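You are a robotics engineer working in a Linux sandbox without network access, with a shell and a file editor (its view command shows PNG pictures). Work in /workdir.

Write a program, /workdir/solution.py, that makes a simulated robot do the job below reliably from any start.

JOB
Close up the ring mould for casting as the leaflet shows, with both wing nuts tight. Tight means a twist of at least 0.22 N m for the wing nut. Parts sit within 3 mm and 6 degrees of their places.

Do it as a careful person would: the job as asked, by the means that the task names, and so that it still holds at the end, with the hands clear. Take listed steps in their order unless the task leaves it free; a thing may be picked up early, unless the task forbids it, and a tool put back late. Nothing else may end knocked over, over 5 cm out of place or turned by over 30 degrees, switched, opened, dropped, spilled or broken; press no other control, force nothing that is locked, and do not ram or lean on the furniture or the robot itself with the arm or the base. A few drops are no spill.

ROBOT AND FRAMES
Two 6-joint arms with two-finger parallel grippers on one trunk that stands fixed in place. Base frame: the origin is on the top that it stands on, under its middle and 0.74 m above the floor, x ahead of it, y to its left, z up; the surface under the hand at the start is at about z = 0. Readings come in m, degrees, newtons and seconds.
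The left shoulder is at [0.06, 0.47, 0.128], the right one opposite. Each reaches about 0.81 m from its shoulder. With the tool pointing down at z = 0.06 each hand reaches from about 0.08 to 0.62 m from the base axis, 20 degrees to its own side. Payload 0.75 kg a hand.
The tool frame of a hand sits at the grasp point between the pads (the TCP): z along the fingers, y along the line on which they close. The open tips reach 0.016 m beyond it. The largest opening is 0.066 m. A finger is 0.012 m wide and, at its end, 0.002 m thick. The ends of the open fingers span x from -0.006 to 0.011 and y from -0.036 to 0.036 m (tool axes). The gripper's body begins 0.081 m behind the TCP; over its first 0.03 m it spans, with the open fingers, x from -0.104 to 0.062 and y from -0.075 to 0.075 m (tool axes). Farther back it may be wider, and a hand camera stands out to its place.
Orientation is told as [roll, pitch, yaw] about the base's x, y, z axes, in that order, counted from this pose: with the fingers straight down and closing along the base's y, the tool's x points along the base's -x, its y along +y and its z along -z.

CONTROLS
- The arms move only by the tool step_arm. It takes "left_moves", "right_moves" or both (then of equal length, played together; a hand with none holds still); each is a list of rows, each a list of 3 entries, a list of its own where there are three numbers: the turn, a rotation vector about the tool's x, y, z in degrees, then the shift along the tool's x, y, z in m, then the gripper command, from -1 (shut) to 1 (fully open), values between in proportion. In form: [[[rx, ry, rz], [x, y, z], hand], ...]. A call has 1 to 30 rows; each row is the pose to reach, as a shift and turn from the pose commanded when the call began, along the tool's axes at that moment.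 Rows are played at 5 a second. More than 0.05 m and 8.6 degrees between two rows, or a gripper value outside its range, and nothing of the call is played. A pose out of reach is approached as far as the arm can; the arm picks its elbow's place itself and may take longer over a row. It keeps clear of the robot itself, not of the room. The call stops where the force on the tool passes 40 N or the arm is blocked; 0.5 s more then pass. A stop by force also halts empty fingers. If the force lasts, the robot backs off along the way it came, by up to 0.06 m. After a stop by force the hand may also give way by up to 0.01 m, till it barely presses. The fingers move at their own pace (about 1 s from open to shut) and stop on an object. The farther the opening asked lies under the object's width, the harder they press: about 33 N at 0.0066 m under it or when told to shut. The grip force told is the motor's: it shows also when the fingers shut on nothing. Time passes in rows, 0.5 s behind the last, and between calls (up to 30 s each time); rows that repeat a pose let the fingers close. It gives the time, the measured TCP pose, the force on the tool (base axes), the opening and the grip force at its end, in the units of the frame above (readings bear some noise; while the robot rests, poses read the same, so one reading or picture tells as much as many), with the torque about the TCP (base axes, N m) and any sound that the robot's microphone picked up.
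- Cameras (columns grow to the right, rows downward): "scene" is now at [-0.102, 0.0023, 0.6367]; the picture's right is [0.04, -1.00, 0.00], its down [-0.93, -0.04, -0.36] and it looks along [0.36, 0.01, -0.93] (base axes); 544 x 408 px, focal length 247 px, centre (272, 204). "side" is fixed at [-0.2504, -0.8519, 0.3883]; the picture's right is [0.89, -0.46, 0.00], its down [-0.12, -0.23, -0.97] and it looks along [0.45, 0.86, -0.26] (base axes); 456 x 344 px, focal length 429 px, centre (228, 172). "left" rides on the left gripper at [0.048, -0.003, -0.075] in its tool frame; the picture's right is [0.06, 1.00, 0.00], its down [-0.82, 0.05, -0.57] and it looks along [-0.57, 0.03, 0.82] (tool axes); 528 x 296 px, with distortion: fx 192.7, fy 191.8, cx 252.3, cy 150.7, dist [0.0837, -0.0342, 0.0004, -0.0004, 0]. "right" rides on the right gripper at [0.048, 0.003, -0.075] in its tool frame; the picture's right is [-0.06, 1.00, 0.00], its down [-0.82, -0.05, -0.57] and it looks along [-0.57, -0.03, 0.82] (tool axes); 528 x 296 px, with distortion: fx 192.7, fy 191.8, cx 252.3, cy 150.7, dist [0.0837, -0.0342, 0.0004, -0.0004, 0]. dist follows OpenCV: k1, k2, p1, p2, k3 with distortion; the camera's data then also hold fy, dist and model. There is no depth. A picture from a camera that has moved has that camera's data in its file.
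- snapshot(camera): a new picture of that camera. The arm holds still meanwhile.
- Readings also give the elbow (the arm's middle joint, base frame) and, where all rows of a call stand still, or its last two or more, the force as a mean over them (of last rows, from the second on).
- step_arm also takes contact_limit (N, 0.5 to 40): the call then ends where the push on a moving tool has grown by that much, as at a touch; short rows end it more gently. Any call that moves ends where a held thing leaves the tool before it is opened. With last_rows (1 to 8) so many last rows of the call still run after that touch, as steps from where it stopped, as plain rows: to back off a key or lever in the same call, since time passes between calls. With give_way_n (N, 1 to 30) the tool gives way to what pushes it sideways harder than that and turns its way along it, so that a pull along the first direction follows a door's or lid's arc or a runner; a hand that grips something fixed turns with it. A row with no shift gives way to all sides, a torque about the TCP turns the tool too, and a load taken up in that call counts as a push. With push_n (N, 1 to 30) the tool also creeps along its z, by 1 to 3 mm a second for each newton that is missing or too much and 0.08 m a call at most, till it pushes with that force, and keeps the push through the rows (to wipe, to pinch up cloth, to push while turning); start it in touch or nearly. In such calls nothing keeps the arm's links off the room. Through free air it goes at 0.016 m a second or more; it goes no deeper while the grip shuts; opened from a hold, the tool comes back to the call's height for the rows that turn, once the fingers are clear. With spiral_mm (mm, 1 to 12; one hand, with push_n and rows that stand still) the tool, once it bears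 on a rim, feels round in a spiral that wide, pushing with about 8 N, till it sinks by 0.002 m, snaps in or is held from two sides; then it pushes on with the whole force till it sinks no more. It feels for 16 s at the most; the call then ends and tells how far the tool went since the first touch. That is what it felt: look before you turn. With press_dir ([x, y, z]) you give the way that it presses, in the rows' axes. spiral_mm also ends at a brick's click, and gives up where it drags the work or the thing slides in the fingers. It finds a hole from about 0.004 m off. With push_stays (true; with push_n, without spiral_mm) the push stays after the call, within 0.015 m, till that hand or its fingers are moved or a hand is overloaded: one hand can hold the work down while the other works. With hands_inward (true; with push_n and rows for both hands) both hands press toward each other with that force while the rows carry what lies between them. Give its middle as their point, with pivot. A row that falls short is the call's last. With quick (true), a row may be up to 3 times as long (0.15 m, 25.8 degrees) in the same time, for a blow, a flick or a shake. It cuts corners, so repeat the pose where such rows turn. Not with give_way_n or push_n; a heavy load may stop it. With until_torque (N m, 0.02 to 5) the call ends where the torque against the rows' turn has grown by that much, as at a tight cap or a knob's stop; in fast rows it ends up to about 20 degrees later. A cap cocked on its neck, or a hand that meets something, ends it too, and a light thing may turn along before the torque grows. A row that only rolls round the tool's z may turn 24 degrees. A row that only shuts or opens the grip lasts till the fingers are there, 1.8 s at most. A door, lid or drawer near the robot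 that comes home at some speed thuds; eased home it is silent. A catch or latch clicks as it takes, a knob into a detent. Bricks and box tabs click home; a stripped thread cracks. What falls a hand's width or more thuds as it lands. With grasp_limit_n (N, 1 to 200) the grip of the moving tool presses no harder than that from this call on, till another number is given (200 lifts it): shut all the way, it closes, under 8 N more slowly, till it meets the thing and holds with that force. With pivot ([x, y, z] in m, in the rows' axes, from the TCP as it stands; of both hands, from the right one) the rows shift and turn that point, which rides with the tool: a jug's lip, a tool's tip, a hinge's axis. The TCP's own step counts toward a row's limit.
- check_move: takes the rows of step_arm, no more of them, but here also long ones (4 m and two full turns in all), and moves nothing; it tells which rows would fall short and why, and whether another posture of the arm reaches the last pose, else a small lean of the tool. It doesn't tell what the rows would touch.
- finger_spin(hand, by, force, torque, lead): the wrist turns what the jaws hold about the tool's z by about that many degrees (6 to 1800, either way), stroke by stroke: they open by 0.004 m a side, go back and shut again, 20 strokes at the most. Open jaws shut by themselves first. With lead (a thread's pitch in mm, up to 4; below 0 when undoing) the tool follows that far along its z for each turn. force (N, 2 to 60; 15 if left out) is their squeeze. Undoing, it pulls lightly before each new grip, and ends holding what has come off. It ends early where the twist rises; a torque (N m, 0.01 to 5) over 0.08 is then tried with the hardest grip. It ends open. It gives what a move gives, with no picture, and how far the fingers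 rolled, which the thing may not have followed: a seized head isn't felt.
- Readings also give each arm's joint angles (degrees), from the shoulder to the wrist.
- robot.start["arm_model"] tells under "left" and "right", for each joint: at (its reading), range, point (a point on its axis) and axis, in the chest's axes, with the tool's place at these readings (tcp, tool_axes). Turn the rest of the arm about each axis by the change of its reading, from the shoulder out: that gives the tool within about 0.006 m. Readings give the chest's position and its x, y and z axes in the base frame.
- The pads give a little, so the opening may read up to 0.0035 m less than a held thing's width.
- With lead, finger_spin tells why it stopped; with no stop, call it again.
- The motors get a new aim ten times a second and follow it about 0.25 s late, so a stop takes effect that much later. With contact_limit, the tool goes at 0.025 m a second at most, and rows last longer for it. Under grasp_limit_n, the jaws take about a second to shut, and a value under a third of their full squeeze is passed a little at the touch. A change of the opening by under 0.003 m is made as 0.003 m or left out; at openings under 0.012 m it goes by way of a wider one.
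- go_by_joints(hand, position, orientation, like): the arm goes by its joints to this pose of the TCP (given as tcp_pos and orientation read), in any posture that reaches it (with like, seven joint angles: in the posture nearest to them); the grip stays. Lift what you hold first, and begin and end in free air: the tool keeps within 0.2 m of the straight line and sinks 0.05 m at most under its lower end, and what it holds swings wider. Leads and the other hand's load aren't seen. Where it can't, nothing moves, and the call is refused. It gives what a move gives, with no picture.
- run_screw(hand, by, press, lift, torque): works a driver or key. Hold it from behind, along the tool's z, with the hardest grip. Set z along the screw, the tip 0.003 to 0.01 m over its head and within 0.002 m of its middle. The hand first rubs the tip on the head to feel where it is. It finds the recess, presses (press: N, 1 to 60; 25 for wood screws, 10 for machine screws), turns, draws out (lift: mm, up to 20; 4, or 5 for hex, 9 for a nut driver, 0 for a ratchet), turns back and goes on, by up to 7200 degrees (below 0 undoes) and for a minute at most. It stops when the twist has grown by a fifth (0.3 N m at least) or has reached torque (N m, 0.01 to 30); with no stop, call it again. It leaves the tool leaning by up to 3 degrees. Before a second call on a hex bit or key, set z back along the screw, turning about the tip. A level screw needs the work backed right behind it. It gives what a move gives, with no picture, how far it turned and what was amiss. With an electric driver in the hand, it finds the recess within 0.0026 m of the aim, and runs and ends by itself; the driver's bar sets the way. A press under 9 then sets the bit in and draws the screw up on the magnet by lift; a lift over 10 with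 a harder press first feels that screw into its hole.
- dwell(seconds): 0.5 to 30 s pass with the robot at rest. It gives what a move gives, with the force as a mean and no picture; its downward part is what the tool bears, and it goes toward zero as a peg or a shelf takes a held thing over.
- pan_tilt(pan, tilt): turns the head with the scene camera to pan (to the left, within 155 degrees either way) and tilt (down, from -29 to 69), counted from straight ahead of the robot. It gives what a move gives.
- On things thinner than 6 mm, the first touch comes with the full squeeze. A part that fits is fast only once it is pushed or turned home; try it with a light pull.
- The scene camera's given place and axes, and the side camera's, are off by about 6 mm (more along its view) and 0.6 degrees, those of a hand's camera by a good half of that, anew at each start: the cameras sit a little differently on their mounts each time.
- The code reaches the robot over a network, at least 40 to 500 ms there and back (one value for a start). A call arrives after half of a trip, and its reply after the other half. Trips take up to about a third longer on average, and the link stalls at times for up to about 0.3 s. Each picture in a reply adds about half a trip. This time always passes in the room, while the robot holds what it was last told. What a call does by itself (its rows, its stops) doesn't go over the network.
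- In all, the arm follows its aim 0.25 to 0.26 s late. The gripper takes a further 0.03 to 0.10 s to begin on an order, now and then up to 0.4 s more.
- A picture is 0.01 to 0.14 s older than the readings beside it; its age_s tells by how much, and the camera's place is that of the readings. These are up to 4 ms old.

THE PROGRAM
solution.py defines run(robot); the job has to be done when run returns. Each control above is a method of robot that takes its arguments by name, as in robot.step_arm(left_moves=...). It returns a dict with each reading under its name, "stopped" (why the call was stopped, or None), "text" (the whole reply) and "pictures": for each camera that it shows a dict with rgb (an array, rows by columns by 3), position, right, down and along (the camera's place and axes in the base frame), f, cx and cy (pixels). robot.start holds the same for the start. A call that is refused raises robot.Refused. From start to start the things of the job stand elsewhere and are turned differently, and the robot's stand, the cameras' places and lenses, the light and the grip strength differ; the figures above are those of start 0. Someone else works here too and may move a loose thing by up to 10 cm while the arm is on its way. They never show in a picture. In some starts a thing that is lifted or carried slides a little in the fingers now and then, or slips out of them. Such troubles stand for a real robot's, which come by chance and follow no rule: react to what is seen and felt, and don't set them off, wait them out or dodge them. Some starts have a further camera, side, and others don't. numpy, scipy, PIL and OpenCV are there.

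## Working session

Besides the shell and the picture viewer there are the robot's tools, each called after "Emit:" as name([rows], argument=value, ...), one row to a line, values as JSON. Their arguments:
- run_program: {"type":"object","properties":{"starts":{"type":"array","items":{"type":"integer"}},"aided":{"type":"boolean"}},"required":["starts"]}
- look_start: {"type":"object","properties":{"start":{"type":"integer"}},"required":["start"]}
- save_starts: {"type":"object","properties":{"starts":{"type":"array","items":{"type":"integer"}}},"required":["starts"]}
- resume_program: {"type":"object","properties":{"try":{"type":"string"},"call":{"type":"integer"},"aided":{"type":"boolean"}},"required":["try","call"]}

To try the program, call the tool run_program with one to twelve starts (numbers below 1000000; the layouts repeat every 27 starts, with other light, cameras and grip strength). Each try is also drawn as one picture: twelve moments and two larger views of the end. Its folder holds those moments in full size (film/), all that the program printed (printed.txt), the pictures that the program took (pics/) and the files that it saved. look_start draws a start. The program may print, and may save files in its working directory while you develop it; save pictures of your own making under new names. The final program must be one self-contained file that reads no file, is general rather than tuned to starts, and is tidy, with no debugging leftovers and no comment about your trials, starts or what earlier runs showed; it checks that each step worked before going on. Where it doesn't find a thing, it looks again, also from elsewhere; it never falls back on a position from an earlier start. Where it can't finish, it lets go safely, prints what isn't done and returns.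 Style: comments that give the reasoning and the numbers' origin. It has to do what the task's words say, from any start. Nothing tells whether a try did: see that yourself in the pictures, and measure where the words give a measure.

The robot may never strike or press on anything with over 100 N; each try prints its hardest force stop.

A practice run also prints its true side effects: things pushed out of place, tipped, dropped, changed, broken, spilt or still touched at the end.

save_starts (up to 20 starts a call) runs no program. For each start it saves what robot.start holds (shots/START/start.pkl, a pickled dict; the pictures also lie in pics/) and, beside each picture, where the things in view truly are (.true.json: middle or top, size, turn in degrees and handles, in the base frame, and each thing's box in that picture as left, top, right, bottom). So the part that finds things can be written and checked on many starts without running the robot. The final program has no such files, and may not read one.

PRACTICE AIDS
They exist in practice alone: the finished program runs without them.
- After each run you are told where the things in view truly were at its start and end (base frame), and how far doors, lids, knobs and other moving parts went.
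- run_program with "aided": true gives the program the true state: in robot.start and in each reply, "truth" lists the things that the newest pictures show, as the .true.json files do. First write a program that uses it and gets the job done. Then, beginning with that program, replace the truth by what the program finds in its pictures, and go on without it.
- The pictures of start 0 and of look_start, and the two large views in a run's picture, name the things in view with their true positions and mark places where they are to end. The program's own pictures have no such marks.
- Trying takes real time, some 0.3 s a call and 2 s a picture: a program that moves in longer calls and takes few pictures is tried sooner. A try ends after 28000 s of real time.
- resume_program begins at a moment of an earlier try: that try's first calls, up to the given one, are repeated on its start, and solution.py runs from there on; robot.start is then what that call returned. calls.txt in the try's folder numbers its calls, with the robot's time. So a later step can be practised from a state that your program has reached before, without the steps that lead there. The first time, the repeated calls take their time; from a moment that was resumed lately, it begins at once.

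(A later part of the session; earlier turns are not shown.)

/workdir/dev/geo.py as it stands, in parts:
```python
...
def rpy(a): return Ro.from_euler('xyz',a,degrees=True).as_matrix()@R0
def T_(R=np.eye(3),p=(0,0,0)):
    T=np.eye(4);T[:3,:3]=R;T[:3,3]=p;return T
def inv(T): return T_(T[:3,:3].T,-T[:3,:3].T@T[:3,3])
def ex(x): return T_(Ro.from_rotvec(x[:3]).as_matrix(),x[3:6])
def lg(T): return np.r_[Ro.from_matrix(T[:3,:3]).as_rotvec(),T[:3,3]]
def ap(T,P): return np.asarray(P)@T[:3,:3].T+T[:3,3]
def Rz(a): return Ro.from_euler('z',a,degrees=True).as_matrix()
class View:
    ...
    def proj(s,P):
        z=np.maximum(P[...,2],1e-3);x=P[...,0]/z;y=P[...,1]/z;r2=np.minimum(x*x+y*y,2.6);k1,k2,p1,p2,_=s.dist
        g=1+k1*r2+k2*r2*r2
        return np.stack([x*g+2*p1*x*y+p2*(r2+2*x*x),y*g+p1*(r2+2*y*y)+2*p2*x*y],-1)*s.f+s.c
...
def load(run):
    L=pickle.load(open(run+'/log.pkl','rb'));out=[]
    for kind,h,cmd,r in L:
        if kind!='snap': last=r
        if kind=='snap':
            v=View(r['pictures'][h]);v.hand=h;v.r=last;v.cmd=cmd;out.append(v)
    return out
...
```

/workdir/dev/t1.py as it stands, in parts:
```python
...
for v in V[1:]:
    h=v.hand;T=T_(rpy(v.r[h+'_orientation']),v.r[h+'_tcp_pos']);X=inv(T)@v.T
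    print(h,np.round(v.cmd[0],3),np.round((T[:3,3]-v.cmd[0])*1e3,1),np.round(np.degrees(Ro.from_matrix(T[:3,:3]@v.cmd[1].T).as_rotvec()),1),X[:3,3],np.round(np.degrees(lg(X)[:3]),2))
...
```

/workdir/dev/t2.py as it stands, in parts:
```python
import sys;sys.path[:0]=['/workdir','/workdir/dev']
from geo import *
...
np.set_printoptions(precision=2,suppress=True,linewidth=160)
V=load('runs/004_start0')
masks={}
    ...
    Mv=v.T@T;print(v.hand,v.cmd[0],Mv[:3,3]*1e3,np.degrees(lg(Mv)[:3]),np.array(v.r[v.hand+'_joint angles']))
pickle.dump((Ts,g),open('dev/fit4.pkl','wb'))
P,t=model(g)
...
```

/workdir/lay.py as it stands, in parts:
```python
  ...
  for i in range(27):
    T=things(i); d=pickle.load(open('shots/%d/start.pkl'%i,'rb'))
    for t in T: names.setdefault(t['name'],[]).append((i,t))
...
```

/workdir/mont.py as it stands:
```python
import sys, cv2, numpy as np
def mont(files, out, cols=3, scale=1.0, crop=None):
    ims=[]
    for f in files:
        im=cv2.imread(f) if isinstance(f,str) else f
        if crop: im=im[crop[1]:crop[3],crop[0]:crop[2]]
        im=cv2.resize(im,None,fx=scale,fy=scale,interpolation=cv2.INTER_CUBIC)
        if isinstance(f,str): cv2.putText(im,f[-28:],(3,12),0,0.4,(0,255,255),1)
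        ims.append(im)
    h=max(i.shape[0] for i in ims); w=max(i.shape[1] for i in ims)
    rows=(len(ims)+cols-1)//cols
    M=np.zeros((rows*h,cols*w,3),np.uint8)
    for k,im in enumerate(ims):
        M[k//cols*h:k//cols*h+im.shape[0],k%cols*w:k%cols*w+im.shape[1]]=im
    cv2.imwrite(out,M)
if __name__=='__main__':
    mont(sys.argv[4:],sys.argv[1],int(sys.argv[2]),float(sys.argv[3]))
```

```bash
cd /workdir; cat > dev/kin.py <<'E'
from geo import *
class Kin:
    def __init__(s,m,chest=(0,0,0.128)):
        k=[0,1,3,4,5,6];s.at=np.radians(np.array(m['at'])[k]);s.pt=np.array(m['point'])[k]+chest
        s.ax=np.array(m['axis'])[k];s.ax/=np.linalg.norm(s.ax,axis=1)[:,None]
        u,_,vt=np.linalg.svd(np.array(m['tool_axes']).T);s.T0=T_(u@vt,np.array(m['tcp'])+chest)
        s.rng=np.radians(np.array(m['range'])[k])
    def chain(s,q):
        T=np.eye(4);A=[];P=[]
        for a,p,d in zip(s.ax,s.pt,q-s.at):
            A.append(T[:3,:3]@a);P.append(ap(T,p));R=cv2.Rodrigues(a*d)[0];T=T@T_(R,p-R@p)
        return T@s.T0,np.array(A),np.array(P)
    def fk(s,q): return s.chain(q)[0]
    def ik(s,T,q):
        for _ in range(20):
            F,A,P=s.chain(q);e=np.r_[cv2.Rodrigues(T[:3,:3]@F[:3,:3].T)[0].ravel(),T[:3,3]-F[:3,3]]
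            if abs(e).max()<1e-7: break
            J=np.r_[A.T,np.cross(A,F[:3,3]-P).T];q=q+np.linalg.solve(J.T@J+1e-6*np.eye(6),J.T@e)
        return q
    def torque(s,q):
        F,A,P=s.chain(q)
        pts=[(1,(P[1]+P[2])/2,0.8),(2,(P[2]+P[4])/2,0.75),(5,ap(F,[0,0,-0.12]),0.85)]
        return np.array([sum(A[j]@np.cross(c-P[j],[0,0,-9.81*m]) for l,c,m in pts if l>=j) for j in range(6)])
def qof(r,h): return np.radians(np.array(r[h+'_joint angles'])[[0,1,3,4,5,6]])
E
cat > dev/t3.py <<'E'
import sys;sys.path[:0]=['/workdir','/workdir/dev']
from kin import *
from scipy.optimize import least_squares
np.set_printoptions(precision=2,suppress=True,linewidth=160)
V=load('runs/004_start0');W=V[1:11]+V[18:29];Ts,g=pickle.load(open('dev/fit4.pkl','rb'))
st=pickle.load(open('shots/0/start.pkl','rb'))
K={h:Kin(st['arm_model'][h]) for h in('left','right')}
X={}
for h in K:
    L=[]
    for i in range(27):
        s=pickle.load(open('shots/%d/start.pkl'%i,'rb'));k=Kin(s['arm_model'][h])
        L.append(lg(inv(T_(rpy(s[h+'_orientation']),s[h+'_tcp_pos']))@View(s['pictures'][h]).T))
    print(h,repr(np.round(np.mean(L,0),5).tolist()),np.std(L,0)*1e3);X[h]=ex(np.mean(L,0))
    T,A,P=K[h].chain(np.zeros(6));print(np.round(T,4).tolist(),np.round(A,3).tolist(),np.round(P,4).tolist())
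for v in W:
    h=v.hand;v.q=K[h].ik(v.T@inv(X[h]),qof(v.r,h));v.tq=K[h].torque(v.q)
    qc=K[h].ik(T_(v.cmd[1],v.cmd[0]),v.q)
    print(h,np.degrees(v.q-qof(v.r,h)),np.degrees(v.q-qc),v.tq)
def f(x,flex):
    M=T_(Rz(x[3]),np.array([0.145,0.05,0.025])+x[:3]*1e-3);out=[]
    for v,T in zip(W,Ts):
        y=x[4:16] if v.hand=='left' else x[16:28]
        q=v.q+np.radians(y[:6]+flex*x[28:34]*v.tq)
        C=K[v.hand].fk(q)@X[v.hand]@ex(np.r_[np.radians(y[6:9]),y[9:]*1e-3])
        F=T_(p=(0,0,0.1));d=lg(inv(F)@inv(C)@M@inv(T)@F);out.append(np.r_[np.degrees(d[:3])/0.15,d[3:]*1e3/0.3])
    pr=np.r_[[2]*6,[.35]*3,[3.5]*3]
    return np.r_[np.concatenate(out),x[4:16]/pr,x[16:28]/pr,x[28:]/1]
for flex in(0,1):
    s=least_squares(f,np.zeros(34),args=(flex,));x=s.x
    print(x[:4],x[4:16],x[16:28],x[28:],sep='\n');r=s.fun[:6*len(W)].reshape(-1,6)*np.r_[[.15]*3,[.3]*3];print(r.std(0))
print(r)
E
python3 dev/t3.py
```

```text
left [-0.49015, -0.46196, 1.45945, 0.04803, -0.00284, -0.07511] [0.9  1.05 1.05 0.43 0.41 0.19]
[[1.0, 0.0007, -0.0008, 0.1196], [-0.0007, 1.0, -0.0001, 0.47], [0.0008, 0.0001, 1.0, 0.9278], [0.0, 0.0, 0.0, 1.0]] [[0.0, 0.0, -1.0], [-0.0, 1.0, 0.0], [-0.0, 1.0, 0.0], [0.0, 0.0, -1.0], [-0.0, 1.0, 0.0], [-0.0, 0.0, -1.0]] [[0.06, 0.47, 0.08], [0.06, 0.47, 0.128], [0.1196, 0.47, 0.428], [0.1196, 0.47, 0.628], [0.1196, 0.47, 0.7281], [0.1197, 0.47, 0.8328]]
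right [-0.46916, -0.49799, 1.57445, 0.04793, 0.00293, -0.07511] [0.99 0.99 0.98 0.48 0.45 0.17]
[[1.0, -0.0008, -0.0008, 0.1195], [0.0008, 1.0, -0.0001, -0.47], [0.0008, 0.0001, 1.0, 0.9278], [0.0, 0.0, 0.0, 1.0]] [[0.0, 0.0, 1.0], [-0.0, 1.0, 0.0], [-0.0, 1.0, 0.0], [0.0, -0.0, 1.0], [0.0, 1.0, 0.0], [0.0, -0.0, 1.0]] [[0.06, -0.47, 0.08], [0.06, -0.47, 0.128], [0.1195, -0.47, 0.428], [0.1196, -0.47, 0.628], [0.1195, -0.47, 0.7281], [0.1196, -0.47, 0.8329]]
right [-0.04 -0.28  0.52 -0.09 -0.25 -0.11] [ 0.03 -0.13  1.91 -0.23 -0.48 -0.28] [ 0.    8.36  3.39 -0.21 -0.06 -0.  ]
right [ 0.02 -0.24  0.48 -0.18 -0.27 -0.06] [-0.06  1.93  0.4  -0.13 -0.01  0.24] [ 0.    8.38  3.52 -0.16 -0.08 -0.  ]
right [-0.01 -0.51  1.01 -0.09 -0.69  0.08] [ 0.12 -0.46  2.66  0.16 -1.08 -0.25] [ 0.    9.13  3.56 -0.   -0.01 -0.  ]
right [ 0.03 -0.15  0.24 -0.02 -0.17  0.04] [ 0.08  1.5   0.3   0.13 -0.    0.06] [ 0.    6.63  3.35 -0.   -0.02 -0.  ]
right [ 0.01 -0.1   0.17 -0.01 -0.15  0.03] [-0.12  0.    1.6   0.14 -0.68 -0.24] [ 0.    7.95  3.54 -0.   -0.01 -0.  ]
right [-0.06 -0.1   0.24 -0.06 -0.19  0.05] [-0.12  1.63  0.52  0.04 -0.23  0.23] [ 0.    7.26  3.42 -0.   -0.02 -0.  ]
right [-0.02 -0.13  0.22 -0.03 -0.13  0.02] [-0.07  0.4   0.81  0.06 -0.11 -0.19] [ 0.    8.28  3.57 -0.   -0.01  0.  ]
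right [-0.06 -0.14  0.23  0.   -0.1   0.08] [0.02 1.52 0.2  0.08 0.02 0.12] [ 0.    6.19  3.29 -0.   -0.02  0.  ]
right [ 0.03 -0.07  0.12 -0.05 -0.12  0.06] [-0.07  0.38  0.95 -0.21 -0.08  0.3 ] [ 0.    7.7   3.56  0.   -0.01  0.  ]
right [ 0.03 -0.17  0.31  0.   -0.15  0.03] [-0.06  0.45  0.55  0.07 -0.25 -0.42] [ 0.    7.73  3.54 -0.   -0.01 -0.  ]
left [ 0.02  0.06 -0.19 -0.1   0.15  0.05] [-0.05  0.22  1.02 -0.34 -0.15 -0.27] [ 0.    6.77  3.51 -0.21 -0.1   0.  ]
left [ 0.    0.19 -0.21 -0.15  0.01 -0.02] [ 0.01  0.5  -0.31  0.07  0.47  0.09] [ 0.    6.89  3.46 -0.16 -0.08  0.  ]
left [-0.12  0.12 -0.09 -0.06  0.08 -0.09] [-0.26  1.61 -0.23  0.19  0.32 -0.47] [ 0.    5.59  3.23 -0.   -0.02  0.  ]
left [-0.04  0.19 -0.34 -0.08  0.26 -0.01] [-0.26  0.41  0.86  0.18 -0.18 -0.39] [ 0.    7.99  3.54 -0.   -0.01  0.  ]
left [-0.1   0.08 -0.05 -0.11  0.09 -0.05] [ 0.06  1.85 -0.11  0.15  0.17 -0.03] [ 0.    6.66  3.34 -0.   -0.02  0.  ]
left [-0.05  0.07 -0.26 -0.09  0.08 -0.07] [-0.31  0.43  0.66  0.01 -0.17 -0.6 ] [ 0.    7.19  3.45  0.   -0.01 -0.  ]
left [-0.03  0.05 -0.04 -0.09 -0.01 -0.07] [ 0.19  1.4  -0.15 -0.09  0.2   0.2 ] [ 0.    4.94  3.18  0.   -0.02 -0.  ]
left [ 0.    0.13 -0.17 -0.05  0.1  -0.05] [-0.32  0.26  0.92 -0.03 -0.28 -0.03] [ 0.    6.1   3.32  0.   -0.01  0.  ]
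left [ 0.04  0.24 -0.49 -0.11  0.3  -0.03] [-0.22  0.45  0.86  0.   -0.3  -0.36] [ 0.    8.29  3.57 -0.   -0.01  0.  ]
left [-0.    0.11 -0.17 -0.05  0.02 -0.04] [ 0.14  1.73 -0.07 -0.19  0.1   0.23] [ 0.    6.7   3.46  0.   -0.02 -0.  ]
left [-0.03  0.06 -0.15 -0.07  0.12  0.03] [ 0.13  0.65 -0.1  -0.09  0.24 -0.26] [ 0.    6.67  3.43  0.   -0.01  0.  ]
[ 4.75 -2.62  5.48 -0.11]
[-0.92  0.07 -0.04  2.55 -0.51 -1.02 -0.05 -0.35 -0.22  1.31  5.43 -2.24]
[ 0.23 -0.29  0.22 -1.32 -0.47  0.92 -0.25  0.02  0.04  0.67  4.49 -1.03]
[0. 0. 0. 0. 0. 0.]
[0.4  0.13 0.04 0.31 0.45 0.52]
[ 4.07 -2.57 11.67 -0.14]
[-0.79 -0.33 -0.51  2.5  -0.48 -0.89 -0.12 -0.34 -0.22  1.29  8.3  -6.39]
[ 0.32 -0.72 -0.27 -1.38 -0.46  1.06 -0.32  0.01  0.04  0.68  7.29 -5.11]
[-0.    0.04  0.15 -2.47 -1.8  -0.  ]
[0.28 0.15 0.04 0.27 0.42 0.53]
[[ 0.24 -0.42  0.06  0.67  0.22  1.  ]
 [ 0.07  0.06  0.04 -0.35 -0.9  -0.16]
 [ 0.15  0.06  0.01 -0.66  0.06 -0.48]
 [-0.77 -0.21 -0.04  0.25 -0.16 -0.73]
 [ 0.13 -0.08 -0.04  0.19  0.24  0.09]
 [-0.02  0.28  0.05 -0.14  0.2   0.06]
 [-0.05  0.03 -0.08  0.01  0.22 -0.1 ]
 [ 0.44  0.12 -0.01 -0.05 -0.05  0.67]
 [-0.28 -0.   -0.03  0.11 -0.3  -0.46]
 [ 0.06  0.16  0.06 -0.04  0.51  0.07]
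 [ 0.67 -0.14 -0.07  0.42  0.97  1.47]
 [-0.   -0.04  0.01  0.08 -1.13 -0.81]
 [-0.24  0.07 -0.02 -0.07 -0.24 -0.34]
 [-0.12 -0.14 -0.02 -0.03  0.03 -0.43]
 [-0.18 -0.09 -0.03 -0.01 -0.08 -0.4 ]
 [ 0.03  0.16 -0.   -0.21  0.14  0.26]
 [-0.19  0.06  0.05 -0.34 -0.13 -0.06]
 [-0.02  0.07 -0.03  0.17  0.19  0.1 ]
 [ 0.19 -0.04  0.01  0.01  0.04  0.18]
 [-0.    0.02  0.06 -0.03  0.14 -0.22]
 [-0.14 -0.    0.02  0.02  0.15  0.2 ]]
```

```bash
cd /workdir; cat > dev/rig.py <<'E'
from kin import *
class Rig:
    def __init__(s,robot):
        s.r=robot;s.L=[];s.cmd={};s.grip={'left':1,'right':1};s.last=robot.start
        s.K={h:Kin(robot.start['arm_model'][h]) for h in('left','right')}
    def keep(s,kind,h,r):
        c=s.cmd.get(h);s.L.append((kind,h,None if c is None else (c[:3,3].copy(),c[:3,:3].copy()),dict(r)))
        if kind!='snap': s.last=r
        return r
    def go(s,h,p,o):
        try: r=s.r.go_by_joints(hand=h,position=list(p),orientation=list(o))
        except s.r.Refused as e: print('refused',h,p,o,e);return False
        s.cmd[h]=T_(rpy(o),p);s.keep('go',h,r);return True
    def rows(s,h,Ts,g=None,kind='step',**kw):
        if g is not None: s.grip[h]=g
        rows=[]
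        for T in Ts:
            d=lg(inv(s.cmd[h])@T);rows.append([np.degrees(d[:3]).tolist(),d[3:].tolist(),s.grip[h]])
        r=s.r.step_arm(**{h+'_moves':rows},**kw);s.cmd[h]=Ts[-1]
        return s.keep(kind,h,r)
    def snap(s,h): return s.keep('snap',h,s.r.snapshot(camera=h))
    def save(s): pickle.dump(s.L,open('log.pkl','wb'))
E
cat > solution.py <<'E'
import sys;sys.path[:0]=['/workdir/dev']
from rig import *
def run(robot):
    g=Rig(robot)
    g.go('left',[0.3,0.45,0.25],[0,0,0]);g.go('right',[0.25,-0.4,0.25],[0,0,0])
    h='right';K=g.K[h]
    g.go(h,[0.17,0.0,0.16],[0,0,0])
    q0=K.ik(g.cmd[h],qof(g.last,h));amp=np.radians([1,2.5,-2.5,1,1.5,1.5])
    for a in list(np.arange(0,1,.1))+list(np.arange(1,-1,-.1))+list(np.arange(-1,0.01,.1)):
        g.rows(h,[K.fk(q0+a*amp)],kind='ramp')
    for i in range(4): g.keep('dwell',h,robot.dwell(seconds=2*2**i))
    print(g.last['text'])
    g.go(h,[0.12,-0.2,0.06],[0,0,0])
    for w in (1,0.5,0,-0.4,-0.7,-1):
        g.rows(h,[g.cmd[h]]*3,w);g.snap(h)
    g.rows(h,[g.cmd[h]]*3,0.3)
    g.go(h,[0.2,0.0,0.15],[0,0,0])
    g.go('left',[0.2,0.16,0.14],[-35,0,0]) or g.go('left',[0.2,0.2,0.14],[0,0,-90])
    for o in (0,90,-90,45):
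        g.go('left',[0.2,0.17,0.13],[0,-35,-90])
        g.go(h,[0.2,0.0,0.13],[0,0,o]);g.rows(h,[g.cmd[h]]*3);g.snap('left');g.snap('scene');g.snap('side')
    g.save()
E
```

```text
(no output)
```

Emit:
run_program(starts=[0])

```text
start 0: the program ran to its end; ended at 109 s after 88 calls; force stops 0; side effects: none; picture: runs/005_start0/film.png
truly, at the start (base frame, m): dowel pin middle [-0.013, 0.266, 0.016], turned 22.0 degrees; slot core middle [0.145, 0.204, 0.015], turned -128.0 degrees; slot core middle [0.304, 0.269, 0.015], turned 22.0 degrees; slot core middle [-0.036, 0.091, 0.015], turned -155.0 degrees; slot core middle [0.259, 0.079, 0.015], turned -152.0 degrees; upper mould half middle [0.268, -0.31, 0.017], turned -97.0 degrees; pouring bush middle [0.015, 0.159, 0.02], turned 144.0 degrees; thick washer middle [0.272, 0.017, 0.003], turned -21.0 degrees; thick washer middle [0.234, 0.14, 0.003], turned -63.0 degrees; wing nut middle [0.01, -0.197, 0.011], turned -24.0 degrees; wing nut middle [0.044, -0.07, 0.011], turned 178.0 degrees; mould leaflet middle [0.461, 0.044, 0.133], turned -87.0 degrees; aluminium ingot middle [0.446, 0.47, 0.016], turned -2.0 degrees; aluminium ingot middle [0.451, 0.395, 0.016], turned 3.0 degrees; dowel holder middle [0.206, 0.32, 0.008], turned -90.0 degrees
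truly, at the end (base frame, m): dowel pin middle [0.086, 0.254, 0.016], turned -64.0 degrees; dowel pin middle [-0.013, 0.266, 0.016], turned 22.0 degrees; slot core middle [0.145, 0.204, 0.015], turned -128.0 degrees; slot core middle [0.304, 0.269, 0.015], turned 22.0 degrees; slot core middle [-0.036, 0.091, 0.015], turned -155.0 degrees; slot core middle [0.259, 0.079, 0.015], turned -152.0 degrees; upper mould half middle [0.268, -0.31, 0.017], turned -97.0 degrees; pouring bush middle [0.015, 0.159, 0.02], turned 144.0 degrees; thick washer middle [0.272, 0.017, 0.003], turned -21.0 degrees; thick washer middle [0.234, 0.14, 0.003], turned -63.0 degrees; wing nut middle [0.01, -0.197, 0.011], turned -24.0 degrees; wing nut middle [0.044, -0.07, 0.011], turned 178.0 degrees; dowel holder middle [0.206, 0.32, 0.008], turned -90.0 degrees; mould leaflet middle [0.461, 0.044, 0.133], turned -87.0 degrees; aluminium ingot middle [0.451, 0.395, 0.016], turned 3.0 degrees; aluminium ingot middle [0.446, 0.47, 0.016], turned -2.0 degrees
t: 71.6
left_tcp_pos: [0.2998, 0.4501, 0.2462]
left_orientation: [0.1, 0.6, 0.1]
left_contact_force: [0.1, -0.5, -0.8]
left_mean force: [0.43, -0.2, 0.05]
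left_torque: [0.03, -0.03, 0.01]
left_grip_width: 0.066
left_gripper_force: 0.1
left_joint angles: [4.7, -21.9, 0.0, 108.6, 0.0, 94.0, 4.8]
left_elbow: [0.0031, 0.475, 0.4291]
right_tcp_pos: [0.1704, -0.0015, 0.1528]
right_orientation: [-1.0, 0.3, 0.2]
right_contact_force: [-1.2, -0.5, 0.6]
right_mean force: [-0.4, -2.04, -0.25]
right_torque: [-0.01, 0.0, 0.02]
right_grip_width: 0.066
right_gripper_force: 0.1
right_joint angles: [76.7, 26.1, 0.0, 67.5, 0.1, 87.5, 76.5]
right_elbow: [0.1029, -0.289, 0.3708]
chest position: [-0.0001, 0.0, 0.1281]
chest axes: [[1.0, 0.0, 0.0], [0.0, 1.0, 0.0], [0.0, 0.0, 1.0]]
head pan, tilt: [2.2, 68.8]
```

```bash
cd /workdir; python3 -c "import matplotlib; print(matplotlib.__version__)"; cat > dev/t4.py <<'E'
import sys;sys.path[:0]=['/workdir','/workdir/dev']
from kin import *
from mont import mont
import glob
np.set_printoptions(precision=2,suppress=True,linewidth=160)
st=pickle.load(open('shots/0/start.pkl','rb'));K=Kin(st['arm_model']['right']);h='right'
L=pickle.load(open('runs/005_start0/log.pkl','rb'));q0=None
for i,(kind,hh,c,r) in enumerate(L):
    if kind in('ramp','dwell'):
        q=qof(r,h);qc=K.ik(T_(c[1],c[0]),q)
        if q0 is None:q0=qc
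        if i%2==0 or kind=='dwell': print(r['t'],np.degrees(qc-q0),np.degrees(q-q0),r[h+'_contact_force'])
print([r['right_grip_width'] for k,_,_,r in L if k=='step'])
P='runs/005_start0/pics/'
mont(sorted(glob.glob(P+'*right.png'))[1:]+sorted(glob.glob(P+'*left.png'))[1:4],'v/a.png',3,1.15)
E
python3 dev/t4.py
```

```text
7.2 [ 0.1   0.25 -0.25  0.1   0.15  0.15] [ 0.08  0.36  1.    0.05 -0.07 -0.27] [-1.9, -6.9, -1.1]
8.8 [ 0.3   0.75 -0.75  0.3   0.45  0.45] [0.18 0.86 0.5  0.25 0.13 0.33] [-1.5, -6.8, -2.5]
10.4 [ 0.5   1.25 -1.25  0.5   0.75  0.75] [ 0.38  1.46 -0.1   0.45  0.23  0.43] [-1.5, -7.2, -1.8]
12.1 [ 0.7   1.75 -1.75  0.7   1.05  1.05] [ 0.48  2.16 -0.9   0.55  0.83  0.53] [-1.3, -8.4, -1.4]
13.8 [ 0.9   2.25 -2.25  0.9   1.35  1.35] [ 0.78  2.56 -1.2   0.75  0.93  1.23] [-1.9, -7.1, -2.0]
15.4 [ 0.9   2.25 -2.25  0.9   1.35  1.35] [ 0.88  2.66 -1.5   0.85  1.13  1.33] [-0.5, -4.1, -1.0]
17.1 [ 0.7   1.75 -1.75  0.7   1.05  1.05] [ 0.78  2.66 -1.5   0.75  1.23  1.33] [0.8, 1.9, 0.8]
18.7 [ 0.5   1.25 -1.25  0.5   0.75  0.75] [ 0.58  2.66 -1.2   0.75  0.93  1.13] [0.2, 5.2, 1.2]
20.3 [ 0.3   0.75 -0.75  0.3   0.45  0.45] [ 0.38  2.46 -0.4   0.45  0.33  0.53] [1.7, 8.8, 1.0]
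21.9 [ 0.1   0.25 -0.25  0.1   0.15  0.15] [ 0.08  2.26 -0.4   0.45  0.33  0.23] [1.8, 6.8, 1.4]
23.6 [-0.1  -0.25  0.25 -0.1  -0.15 -0.15] [-0.02  1.96 -0.3   0.15  0.33  0.13] [1.4, 9.2, 0.6]
25.2 [-0.3  -0.75  0.75 -0.3  -0.45 -0.45] [-0.12  1.36  0.3  -0.15  0.23 -0.37] [1.6, 9.2, 1.9]
26.8 [-0.5  -1.25  1.25 -0.5  -0.75 -0.75] [-0.32  0.66  1.4  -0.35 -0.77 -0.47] [1.7, 4.4, -1.1]
28.5 [-0.7  -1.75  1.75 -0.7  -1.05 -1.05] [-0.52  0.26  1.5  -0.65 -0.77 -0.77] [2.9, 9.2, 1.8]
30.1 [-0.9  -2.25  2.25 -0.9  -1.35 -1.35] [-0.72  0.06  1.8  -0.95 -0.77 -1.17] [2.1, 7.6, -0.5]
31.7 [-0.9  -2.25  2.25 -0.9  -1.35 -1.35] [-0.82 -0.24  2.   -0.95 -0.87 -1.37] [1.5, 6.8, 0.9]
33.4 [-0.7  -1.75  1.75 -0.7  -1.05 -1.05] [-0.82 -0.34  2.   -0.95 -1.07 -1.37] [2.0, 5.1, 0.4]
35.0 [-0.5  -1.25  1.25 -0.5  -0.75 -0.75] [-0.62 -0.34  2.   -0.65 -0.87 -0.67] [0.8, 3.2, 0.2]
36.6 [-0.3  -0.75  0.75 -0.3  -0.45 -0.45] [-0.52 -0.34  2.   -0.35 -0.87 -0.57] [-0.8, -3.3, -1.4]
38.2 [-0.1  -0.25  0.25 -0.1  -0.15 -0.15] [-0.32 -0.04  1.2  -0.25 -0.37 -0.37] [-0.8, -3.8, 0.1]
41.8 [-0.  0. -0.  0.  0. -0.] [-0.22  0.26  0.9  -0.05 -0.17 -0.27] [-1.6, -6.1, -1.8]
46.4 [-0.  0. -0. -0.  0. -0.] [-0.22  0.36  0.7   0.05 -0.17 -0.27] [-0.5, -3.7, -1.2]
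55.0 [-0.  0. -0. -0.  0. -0.] [-0.12  0.46  0.6   0.05 -0.07 -0.27] [-0.9, -2.5, -0.7]
71.6 [-0.  0. -0. -0.  0. -0.] [-0.12  0.56  0.5   0.05  0.03 -0.27] [-1.2, -0.5, 0.6]
[0.066, 0.0501, 0.033, 0.0201, 0.0099, 0.0, 0.0423, 0.0423, 0.0423, 0.0423, 0.0423]Traceback (most recent call last):
  File "<string>", line 1, in <module>
    import matplotlib; print(matplotlib.__version__)
    ^^^^^^^^^^^^^^^^^
ModuleNotFoundError: No module named 'matplotlib'
```

View /workdir/v/a.png

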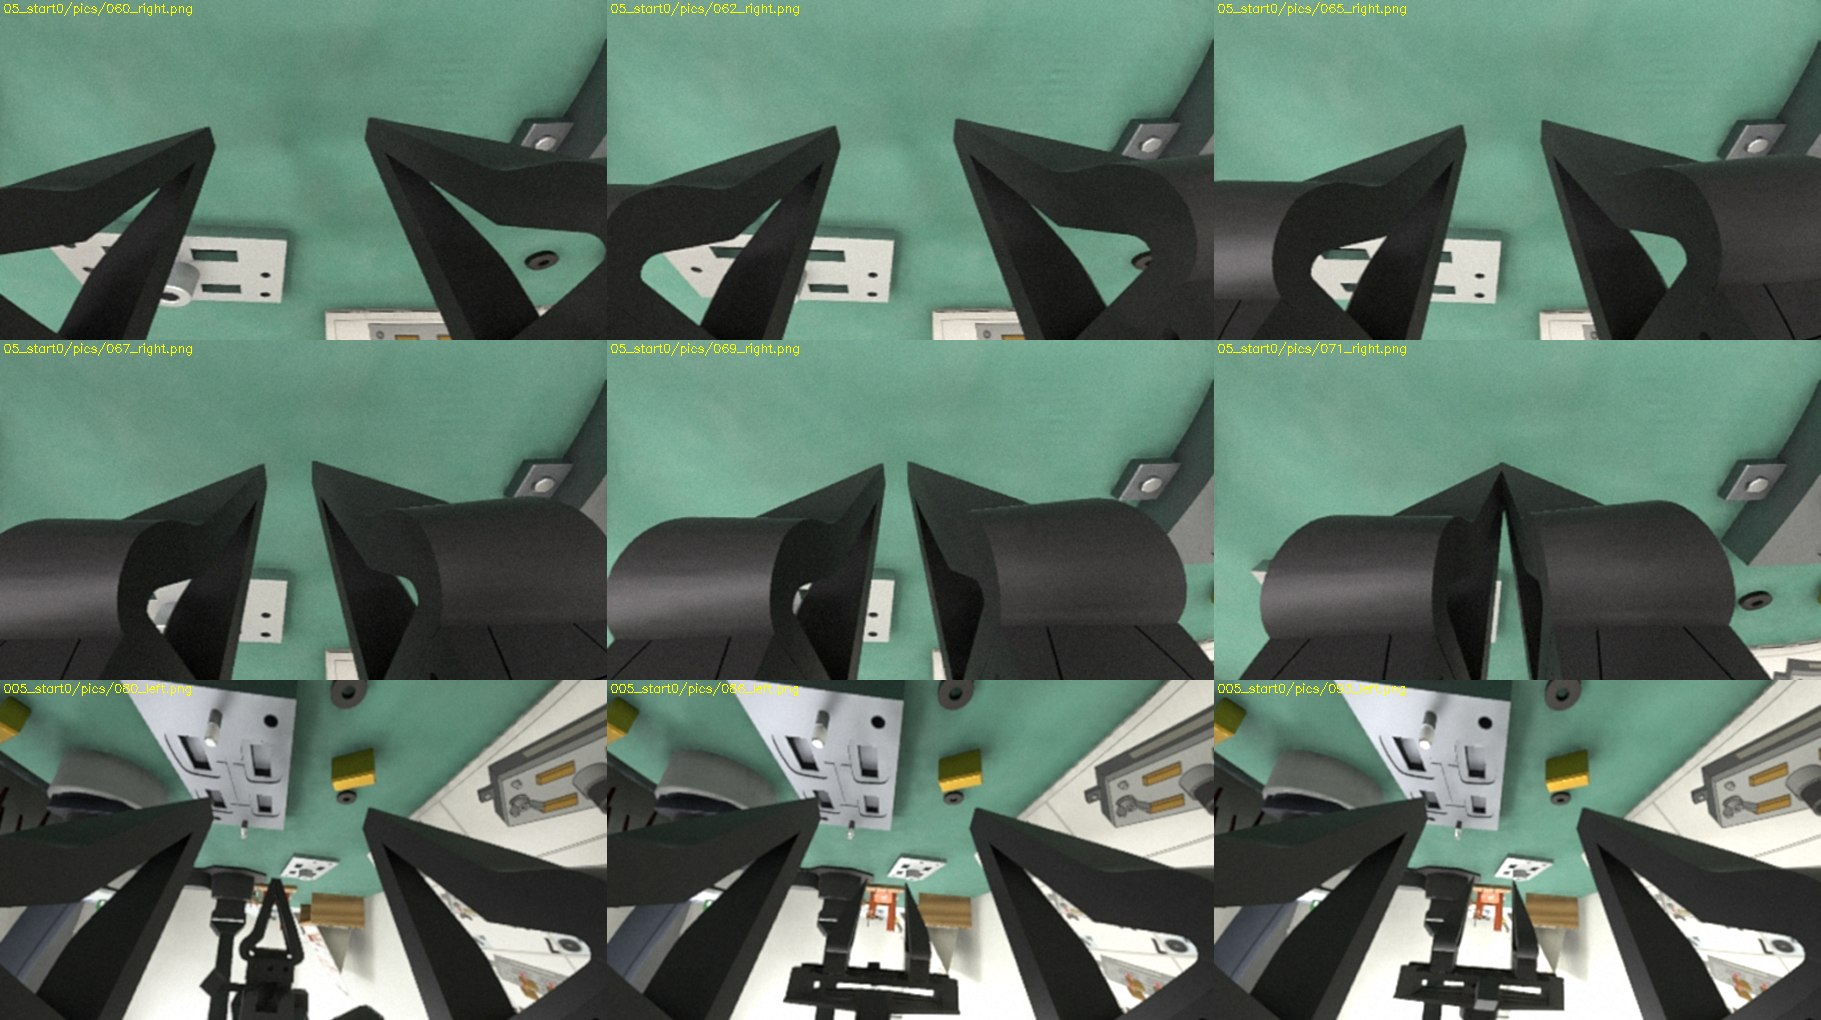

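```bash
cd /workdir; cat > dev/t4.py <<'E'
import sys;sys.path[:0]=['/workdir','/workdir/dev']
from kin import *
np.set_printoptions(precision=2,suppress=True,linewidth=160)
st=pickle.load(open('shots/0/start.pkl','rb'));K=Kin(st['arm_model']['right']);h='right'
L=pickle.load(open('runs/005_start0/log.pkl','rb'));q0=None
for i,(kind,hh,c,r) in enumerate(L[:36]):
    if kind in('ramp','dwell'):
        q=qof(r,h);qc=K.ik(T_(c[1],c[0]),q)
        if q0 is None:q0=qc;p0=c[0]
        print(np.degrees(qc-q0)[[1,2,4]],np.degrees(q-q0)[[1,2,4]],(c[0]-p0)*1e3,(r[h+'_tcp_pos']-p0)*1e3,(K.fk(q)[:3,3]-r[h+'_tcp_pos'])*1e3)
print(L[10][3]['text'][-700:])
E
python3 dev/t4.py
```

```text
[0. 0. 0.] [ 0.26  1.   -0.07] [0. 0. 0.] [-1.8 -2.9 -7.6] [ 0.21 -0.22  0.22]
[ 0.25 -0.25  0.15] [ 0.36  1.   -0.07] [-1.04  0.8  -0.8 ] [-1.7 -2.7 -8.1] [ 0.12 -0.38 -0.12]
[ 0.5 -0.5  0.3] [0.66 0.6  0.13] [-2.08  1.6  -1.6 ] [-2.3 -1.3 -8.7] [ 0.26 -0.68  0.04]
[ 0.75 -0.75  0.45] [0.86 0.5  0.13] [-3.12  2.38 -2.41] [-2.8 -1.2 -9.8] [ 0.05 -0.14 -0.02]
[ 1.  -1.   0.6] [1.06 0.4  0.13] [-4.17  3.17 -3.21] [ -3.7  -0.5 -10.8] [-0.11 -0.13 -0.18]
[ 1.25 -1.25  0.75] [ 1.46 -0.1   0.23] [-5.22  3.95 -4.02] [ -4.5   1.2 -11.9] [-0.09  0.11  0.13]
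[ 1.5 -1.5  0.9] [ 1.46 -0.1   0.23] [-6.27  4.72 -4.84] [ -4.8   1.5 -11.9] [ 0.21 -0.19  0.13]
[ 1.75 -1.75  1.05] [ 2.16 -0.9   0.83] [-7.32  5.48 -5.65] [ -5.5   2.5 -13.6] [0.02 0.25 0.08]
[ 2.  -2.   1.2] [ 2.26 -1.    0.93] [-8.38  6.25 -6.47] [ -7.7   3.5 -14.1] [-0.1  -0.17  0.26]
[ 2.25 -2.25  1.35] [ 2.56 -1.2   0.93] [-9.45  7.   -7.29] [ -8.1   4.2 -15.5] [-0.34  0.14  0.14]
[ 2.5 -2.5  1.5] [ 2.66 -1.4   1.13] [-10.51   7.75  -8.11] [ -9.5   5.  -15.1] [-0.09 -0.31 -0.05]
[ 2.25 -2.25  1.35] [ 2.66 -1.5   1.13] [-9.45  7.   -7.29] [ -9.6   5.1 -15.1] [ 0.09 -0.03  0.45]
[ 2.  -2.   1.2] [ 2.66 -1.5   1.13] [-8.38  6.25 -6.47] [ -9.6   5.1 -15.1] [ 0.09 -0.03  0.45]
[ 1.75 -1.75  1.05] [ 2.66 -1.5   1.23] [-7.32  5.48 -5.65] [ -8.6   4.6 -15. ] [ 0.19 -0.12  0.36]
[ 1.5 -1.5  0.9] [ 2.66 -1.3   0.93] [-6.27  4.72 -4.84] [ -7.3   4.6 -15.9] [-0.23 -0.03  0.2 ]
[ 1.25 -1.25  0.75] [ 2.66 -1.2   0.93] [-5.22  3.95 -4.02] [ -7.1   4.4 -15.9] [ 0.32 -0.39 -0.3 ]
[ 1.  -1.   0.6] [ 2.66 -1.1   0.93] [-4.17  3.17 -3.21] [ -5.5   3.6 -16.4] [ 0.29 -0.32 -0.31]
[ 0.75 -0.75  0.45] [ 2.46 -0.4   0.33] [-3.12  2.38 -2.41] [ -4.7   2.7 -18.7] [ 0.36 -0.32  0.03]
[ 0.5 -0.5  0.3] [ 2.46 -0.4   0.33] [-2.08  1.6  -1.6 ] [ -4.6   2.6 -18.4] [ 0.26 -0.22 -0.27]
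[ 0.25 -0.25  0.15] [ 2.26 -0.4   0.33] [-1.04  0.8  -0.8 ] [ -2.    1.8 -17.5] [ 0.12 -0.02  0.52]
[ 0. -0.  0.] [ 2.16 -0.3   0.33] [ 0. -0.  0.] [ -1.2   1.4 -16.6] [ 0.24 -0.26 -0.05]
[-0.25  0.25 -0.15] [ 1.96 -0.3   0.33] [ 1.03 -0.81  0.8 ] [  0.    0.9 -15.4] [-0.15 -0.01  0.44]
[-0.5  0.5 -0.3] [ 1.76 -0.    0.23] [ 2.06 -1.62  1.59] [  1.2  -0.5 -14.4] [ 0.29  0.11 -0.42]
[-0.75  0.75 -0.45] [1.36 0.3  0.23] [ 3.09 -2.43  2.38] [  1.4  -1.7 -13.2] [-0.21  0.05  0.21]
[-1.   1.  -0.6] [ 0.66  1.4  -0.67] [ 4.11 -3.26  3.17] [  1.8  -3.  -13. ] [-0.25 -0.14  0.17]
[-1.25  1.25 -0.75] [ 0.66  1.4  -0.77] [ 5.13 -4.08  3.96] [  3.2  -3.3 -12.8] [ 0.06  0.11 -0.04]
[-1.5  1.5 -0.9] [ 0.46  1.4  -0.77] [ 6.15 -4.92  4.74] [  3.8  -3.7 -11.3] [0.26 0.24 0.13]
[-1.75  1.75 -1.05] [ 0.26  1.5  -0.77] [ 7.16 -5.76  5.52] [ 6.  -4.5 -9.8] [-0.22  0.14 -0.2 ]
[-2.   2.  -1.2] [ 0.06  1.7  -0.77] [ 8.17 -6.6   6.3 ] [ 6.7 -5.5 -9.7] [-0.31  0.11  0.34]
[-2.25  2.25 -1.35] [ 0.06  1.8  -0.77] [ 9.18 -7.45  7.07] [ 8.  -5.9 -9.3] [ 0.12 -0.32 -0.56]
[-2.5  2.5 -1.5] [-0.24  1.9  -0.77] [10.18 -8.3   7.85] [ 8.2 -6.6 -8. ] [-0.2  -0.11  0.13]
[-2.25  2.25 -1.35] [-0.24  2.   -0.87] [ 9.18 -7.45  7.07] [ 8.6 -6.8 -7.9] [ 0.2  -0.16 -0.49]
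[-2.   2.  -1.2] [-0.24  2.   -0.97] [ 8.17 -6.6   6.3 ] [ 8.6 -6.5 -7.8] [ 0.28 -0.12 -0.6 ]
eft_contact_force: [1.7, -1.2, 0.7]
left_torque: [-0.02, 0.08, 0.05]
left_grip_width: 0.066
left_gripper_force: 0.0
left_joint angles: [4.9, -21.6, 0.0, 108.4, 0.1, 94.1, 4.8]
left_elbow: [0.005, 0.475, 0.429]
right_tcp_pos: [0.1645, 0.0025, 0.1464]
right_orientation: [-2.0, 1.0, 0.0]
right_contact_force: [-1.3, -8.4, -1.4]
right_torque: [0.18, -0.05, 0.01]
right_grip_width: 0.066
right_gripper_force: 0.0
right_joint angles: [77.3, 27.7, 0.0, 66.1, 0.6, 88.3, 77.3]
right_elbow: [0.102, -0.283, 0.366]
right joints allow a turn about the tool's z of: [90.0, -250.0]
chest position: [-0.0001, 0.0, 0.1281]
chest axes: [[1.0, 0.0, 0.0], [0.0, 1.0, 0.0], [0.0, 0.0, 1.0]]
head pan, tilt: [2.2, 68.8]
```

```bash
cd /workdir; python3 -c "
import cv2,numpy as np,glob
P='runs/005_start0/pics/'
def g(f): return (255*(cv2.imread(f)/255.)**0.55).astype(np.uint8)
a=cv2.resize(g(P+'062_right.png')[80:296],None,fx=3.5,fy=3.5,interpolation=cv2.INTER_CUBIC)
fs=sorted(glob.glob(P+'*left.png'))
b=[cv2.resize(g(f)[140:296,160:336],None,fx=3.5,fy=3.5,interpolation=cv2.INTER_CUBIC) for f in (fs[1],fs[2],fs[4])]
cv2.imwrite('v/a.png',np.vstack([a,np.hstack(b)]))
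"
```

```text
(no output)
```

View /workdir/v/a.png

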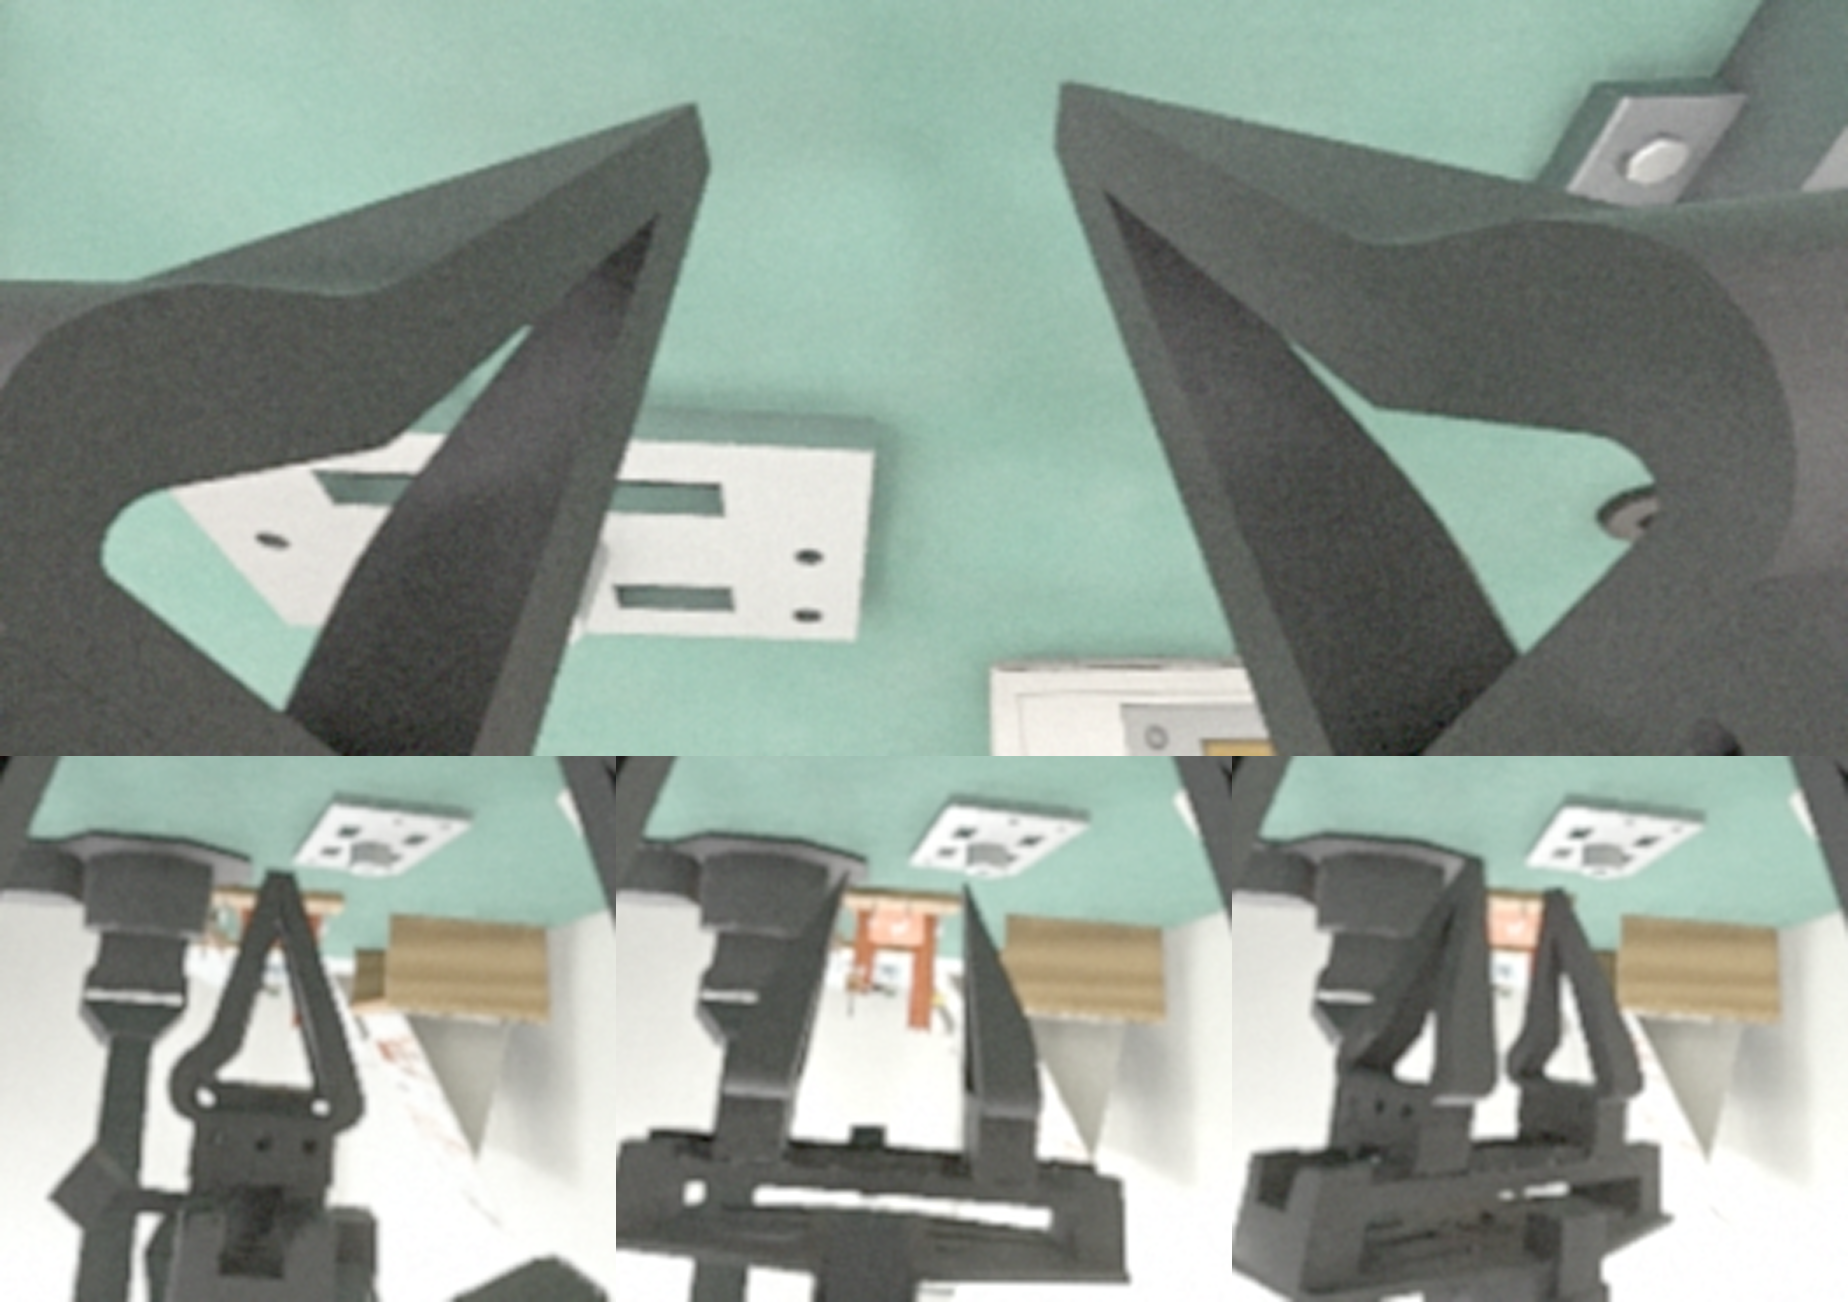

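```bash
cd /workdir; cat > dev/t5.py <<'E'
import sys;sys.path[:0]=['/workdir','/workdir/dev']
from kin import *
from mont import mont
from scipy.optimize import least_squares
np.set_printoptions(precision=2,suppress=True,linewidth=160)
XN={'left':ex(np.array([-0.49015, -0.46196, 1.45945, 0.048, -0.00288, -0.0751])),'right':ex(np.array([-0.46916, -0.49799, 1.57445, 0.048, 0.00288, -0.0751]))}
V=[v for v in load('runs/005_start0') if v.hand=='right']
for v in V: v.o=v.r['right_grip_width']
v=V[1];X=XN['right']@ex(np.r_[0,0,0,0.0007,0.0045,-0.001])
def tri(a,b):
    uv=(np.array([a,b])+.5)/3.5-.5+[0,80]
    f=lambda p:(v.proj(ap(inv(X),[[p[0],-p[1]-v.o/2,p[2]],[p[0],p[1]+v.o/2,p[2]]]))-uv).ravel()
    s=least_squares(f,[0,0,0.]);return s.x*1e3,s.fun
for n,a,b in (('A',(695,103),(1062,83)),('B',(711,165),(1055,147)),('C',(533,755),(1262,715)),('Ao',(683,104),(1075,82)),('D',(135,282),(1620,207)),('E',(383,443),(1377,406)),('F',(160,490),(1600,436)),('G',(103,550),(1658,500)),('H',(345,295),(1390,243)),('I',(180,283),(1570,220)),('apex',(660,208),(1105,190)),('J',(285,712),(1520,655))):
    print(n,*tri(a,b))
E
python3 dev/t5.py
```

```text
A [ 6.38  1.86 16.22] [ 0.01  0.12 -0.01 -0.11]
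B [-4.57  2.11 17.46] [ 0.    0.06 -0.   -0.06]
C [-21.11   4.94 -54.27] [-0.15 -3.1   0.01  3.  ]
Ao [ 5.92  4.   17.28] [ 0.    0.03 -0.   -0.03]
D [ 20.78  19.49 -43.69] [-0.02 -0.31  0.01  0.29]
E [  6.48  10.01 -45.39] [ 0.03  0.51 -0.01 -0.49]
F [ 13.68  13.62 -54.08] [ 0.01  0.27 -0.01 -0.25]
G [ 14.34  12.54 -58.25] [ 0.02  0.8  -0.03 -0.75]
H [ 18.66   7.9  -43.3 ] [-0.01 -0.27  0.01  0.26]
I [ 20.24  17.05 -43.65] [ 0.03  0.7  -0.03 -0.66]
apex [-2.32  5.01  0.46] [ 0.03  0.7  -0.04 -0.68]
J [-12.15  21.11 -53.95] [-0.12 -3.26  0.07  3.08]
```

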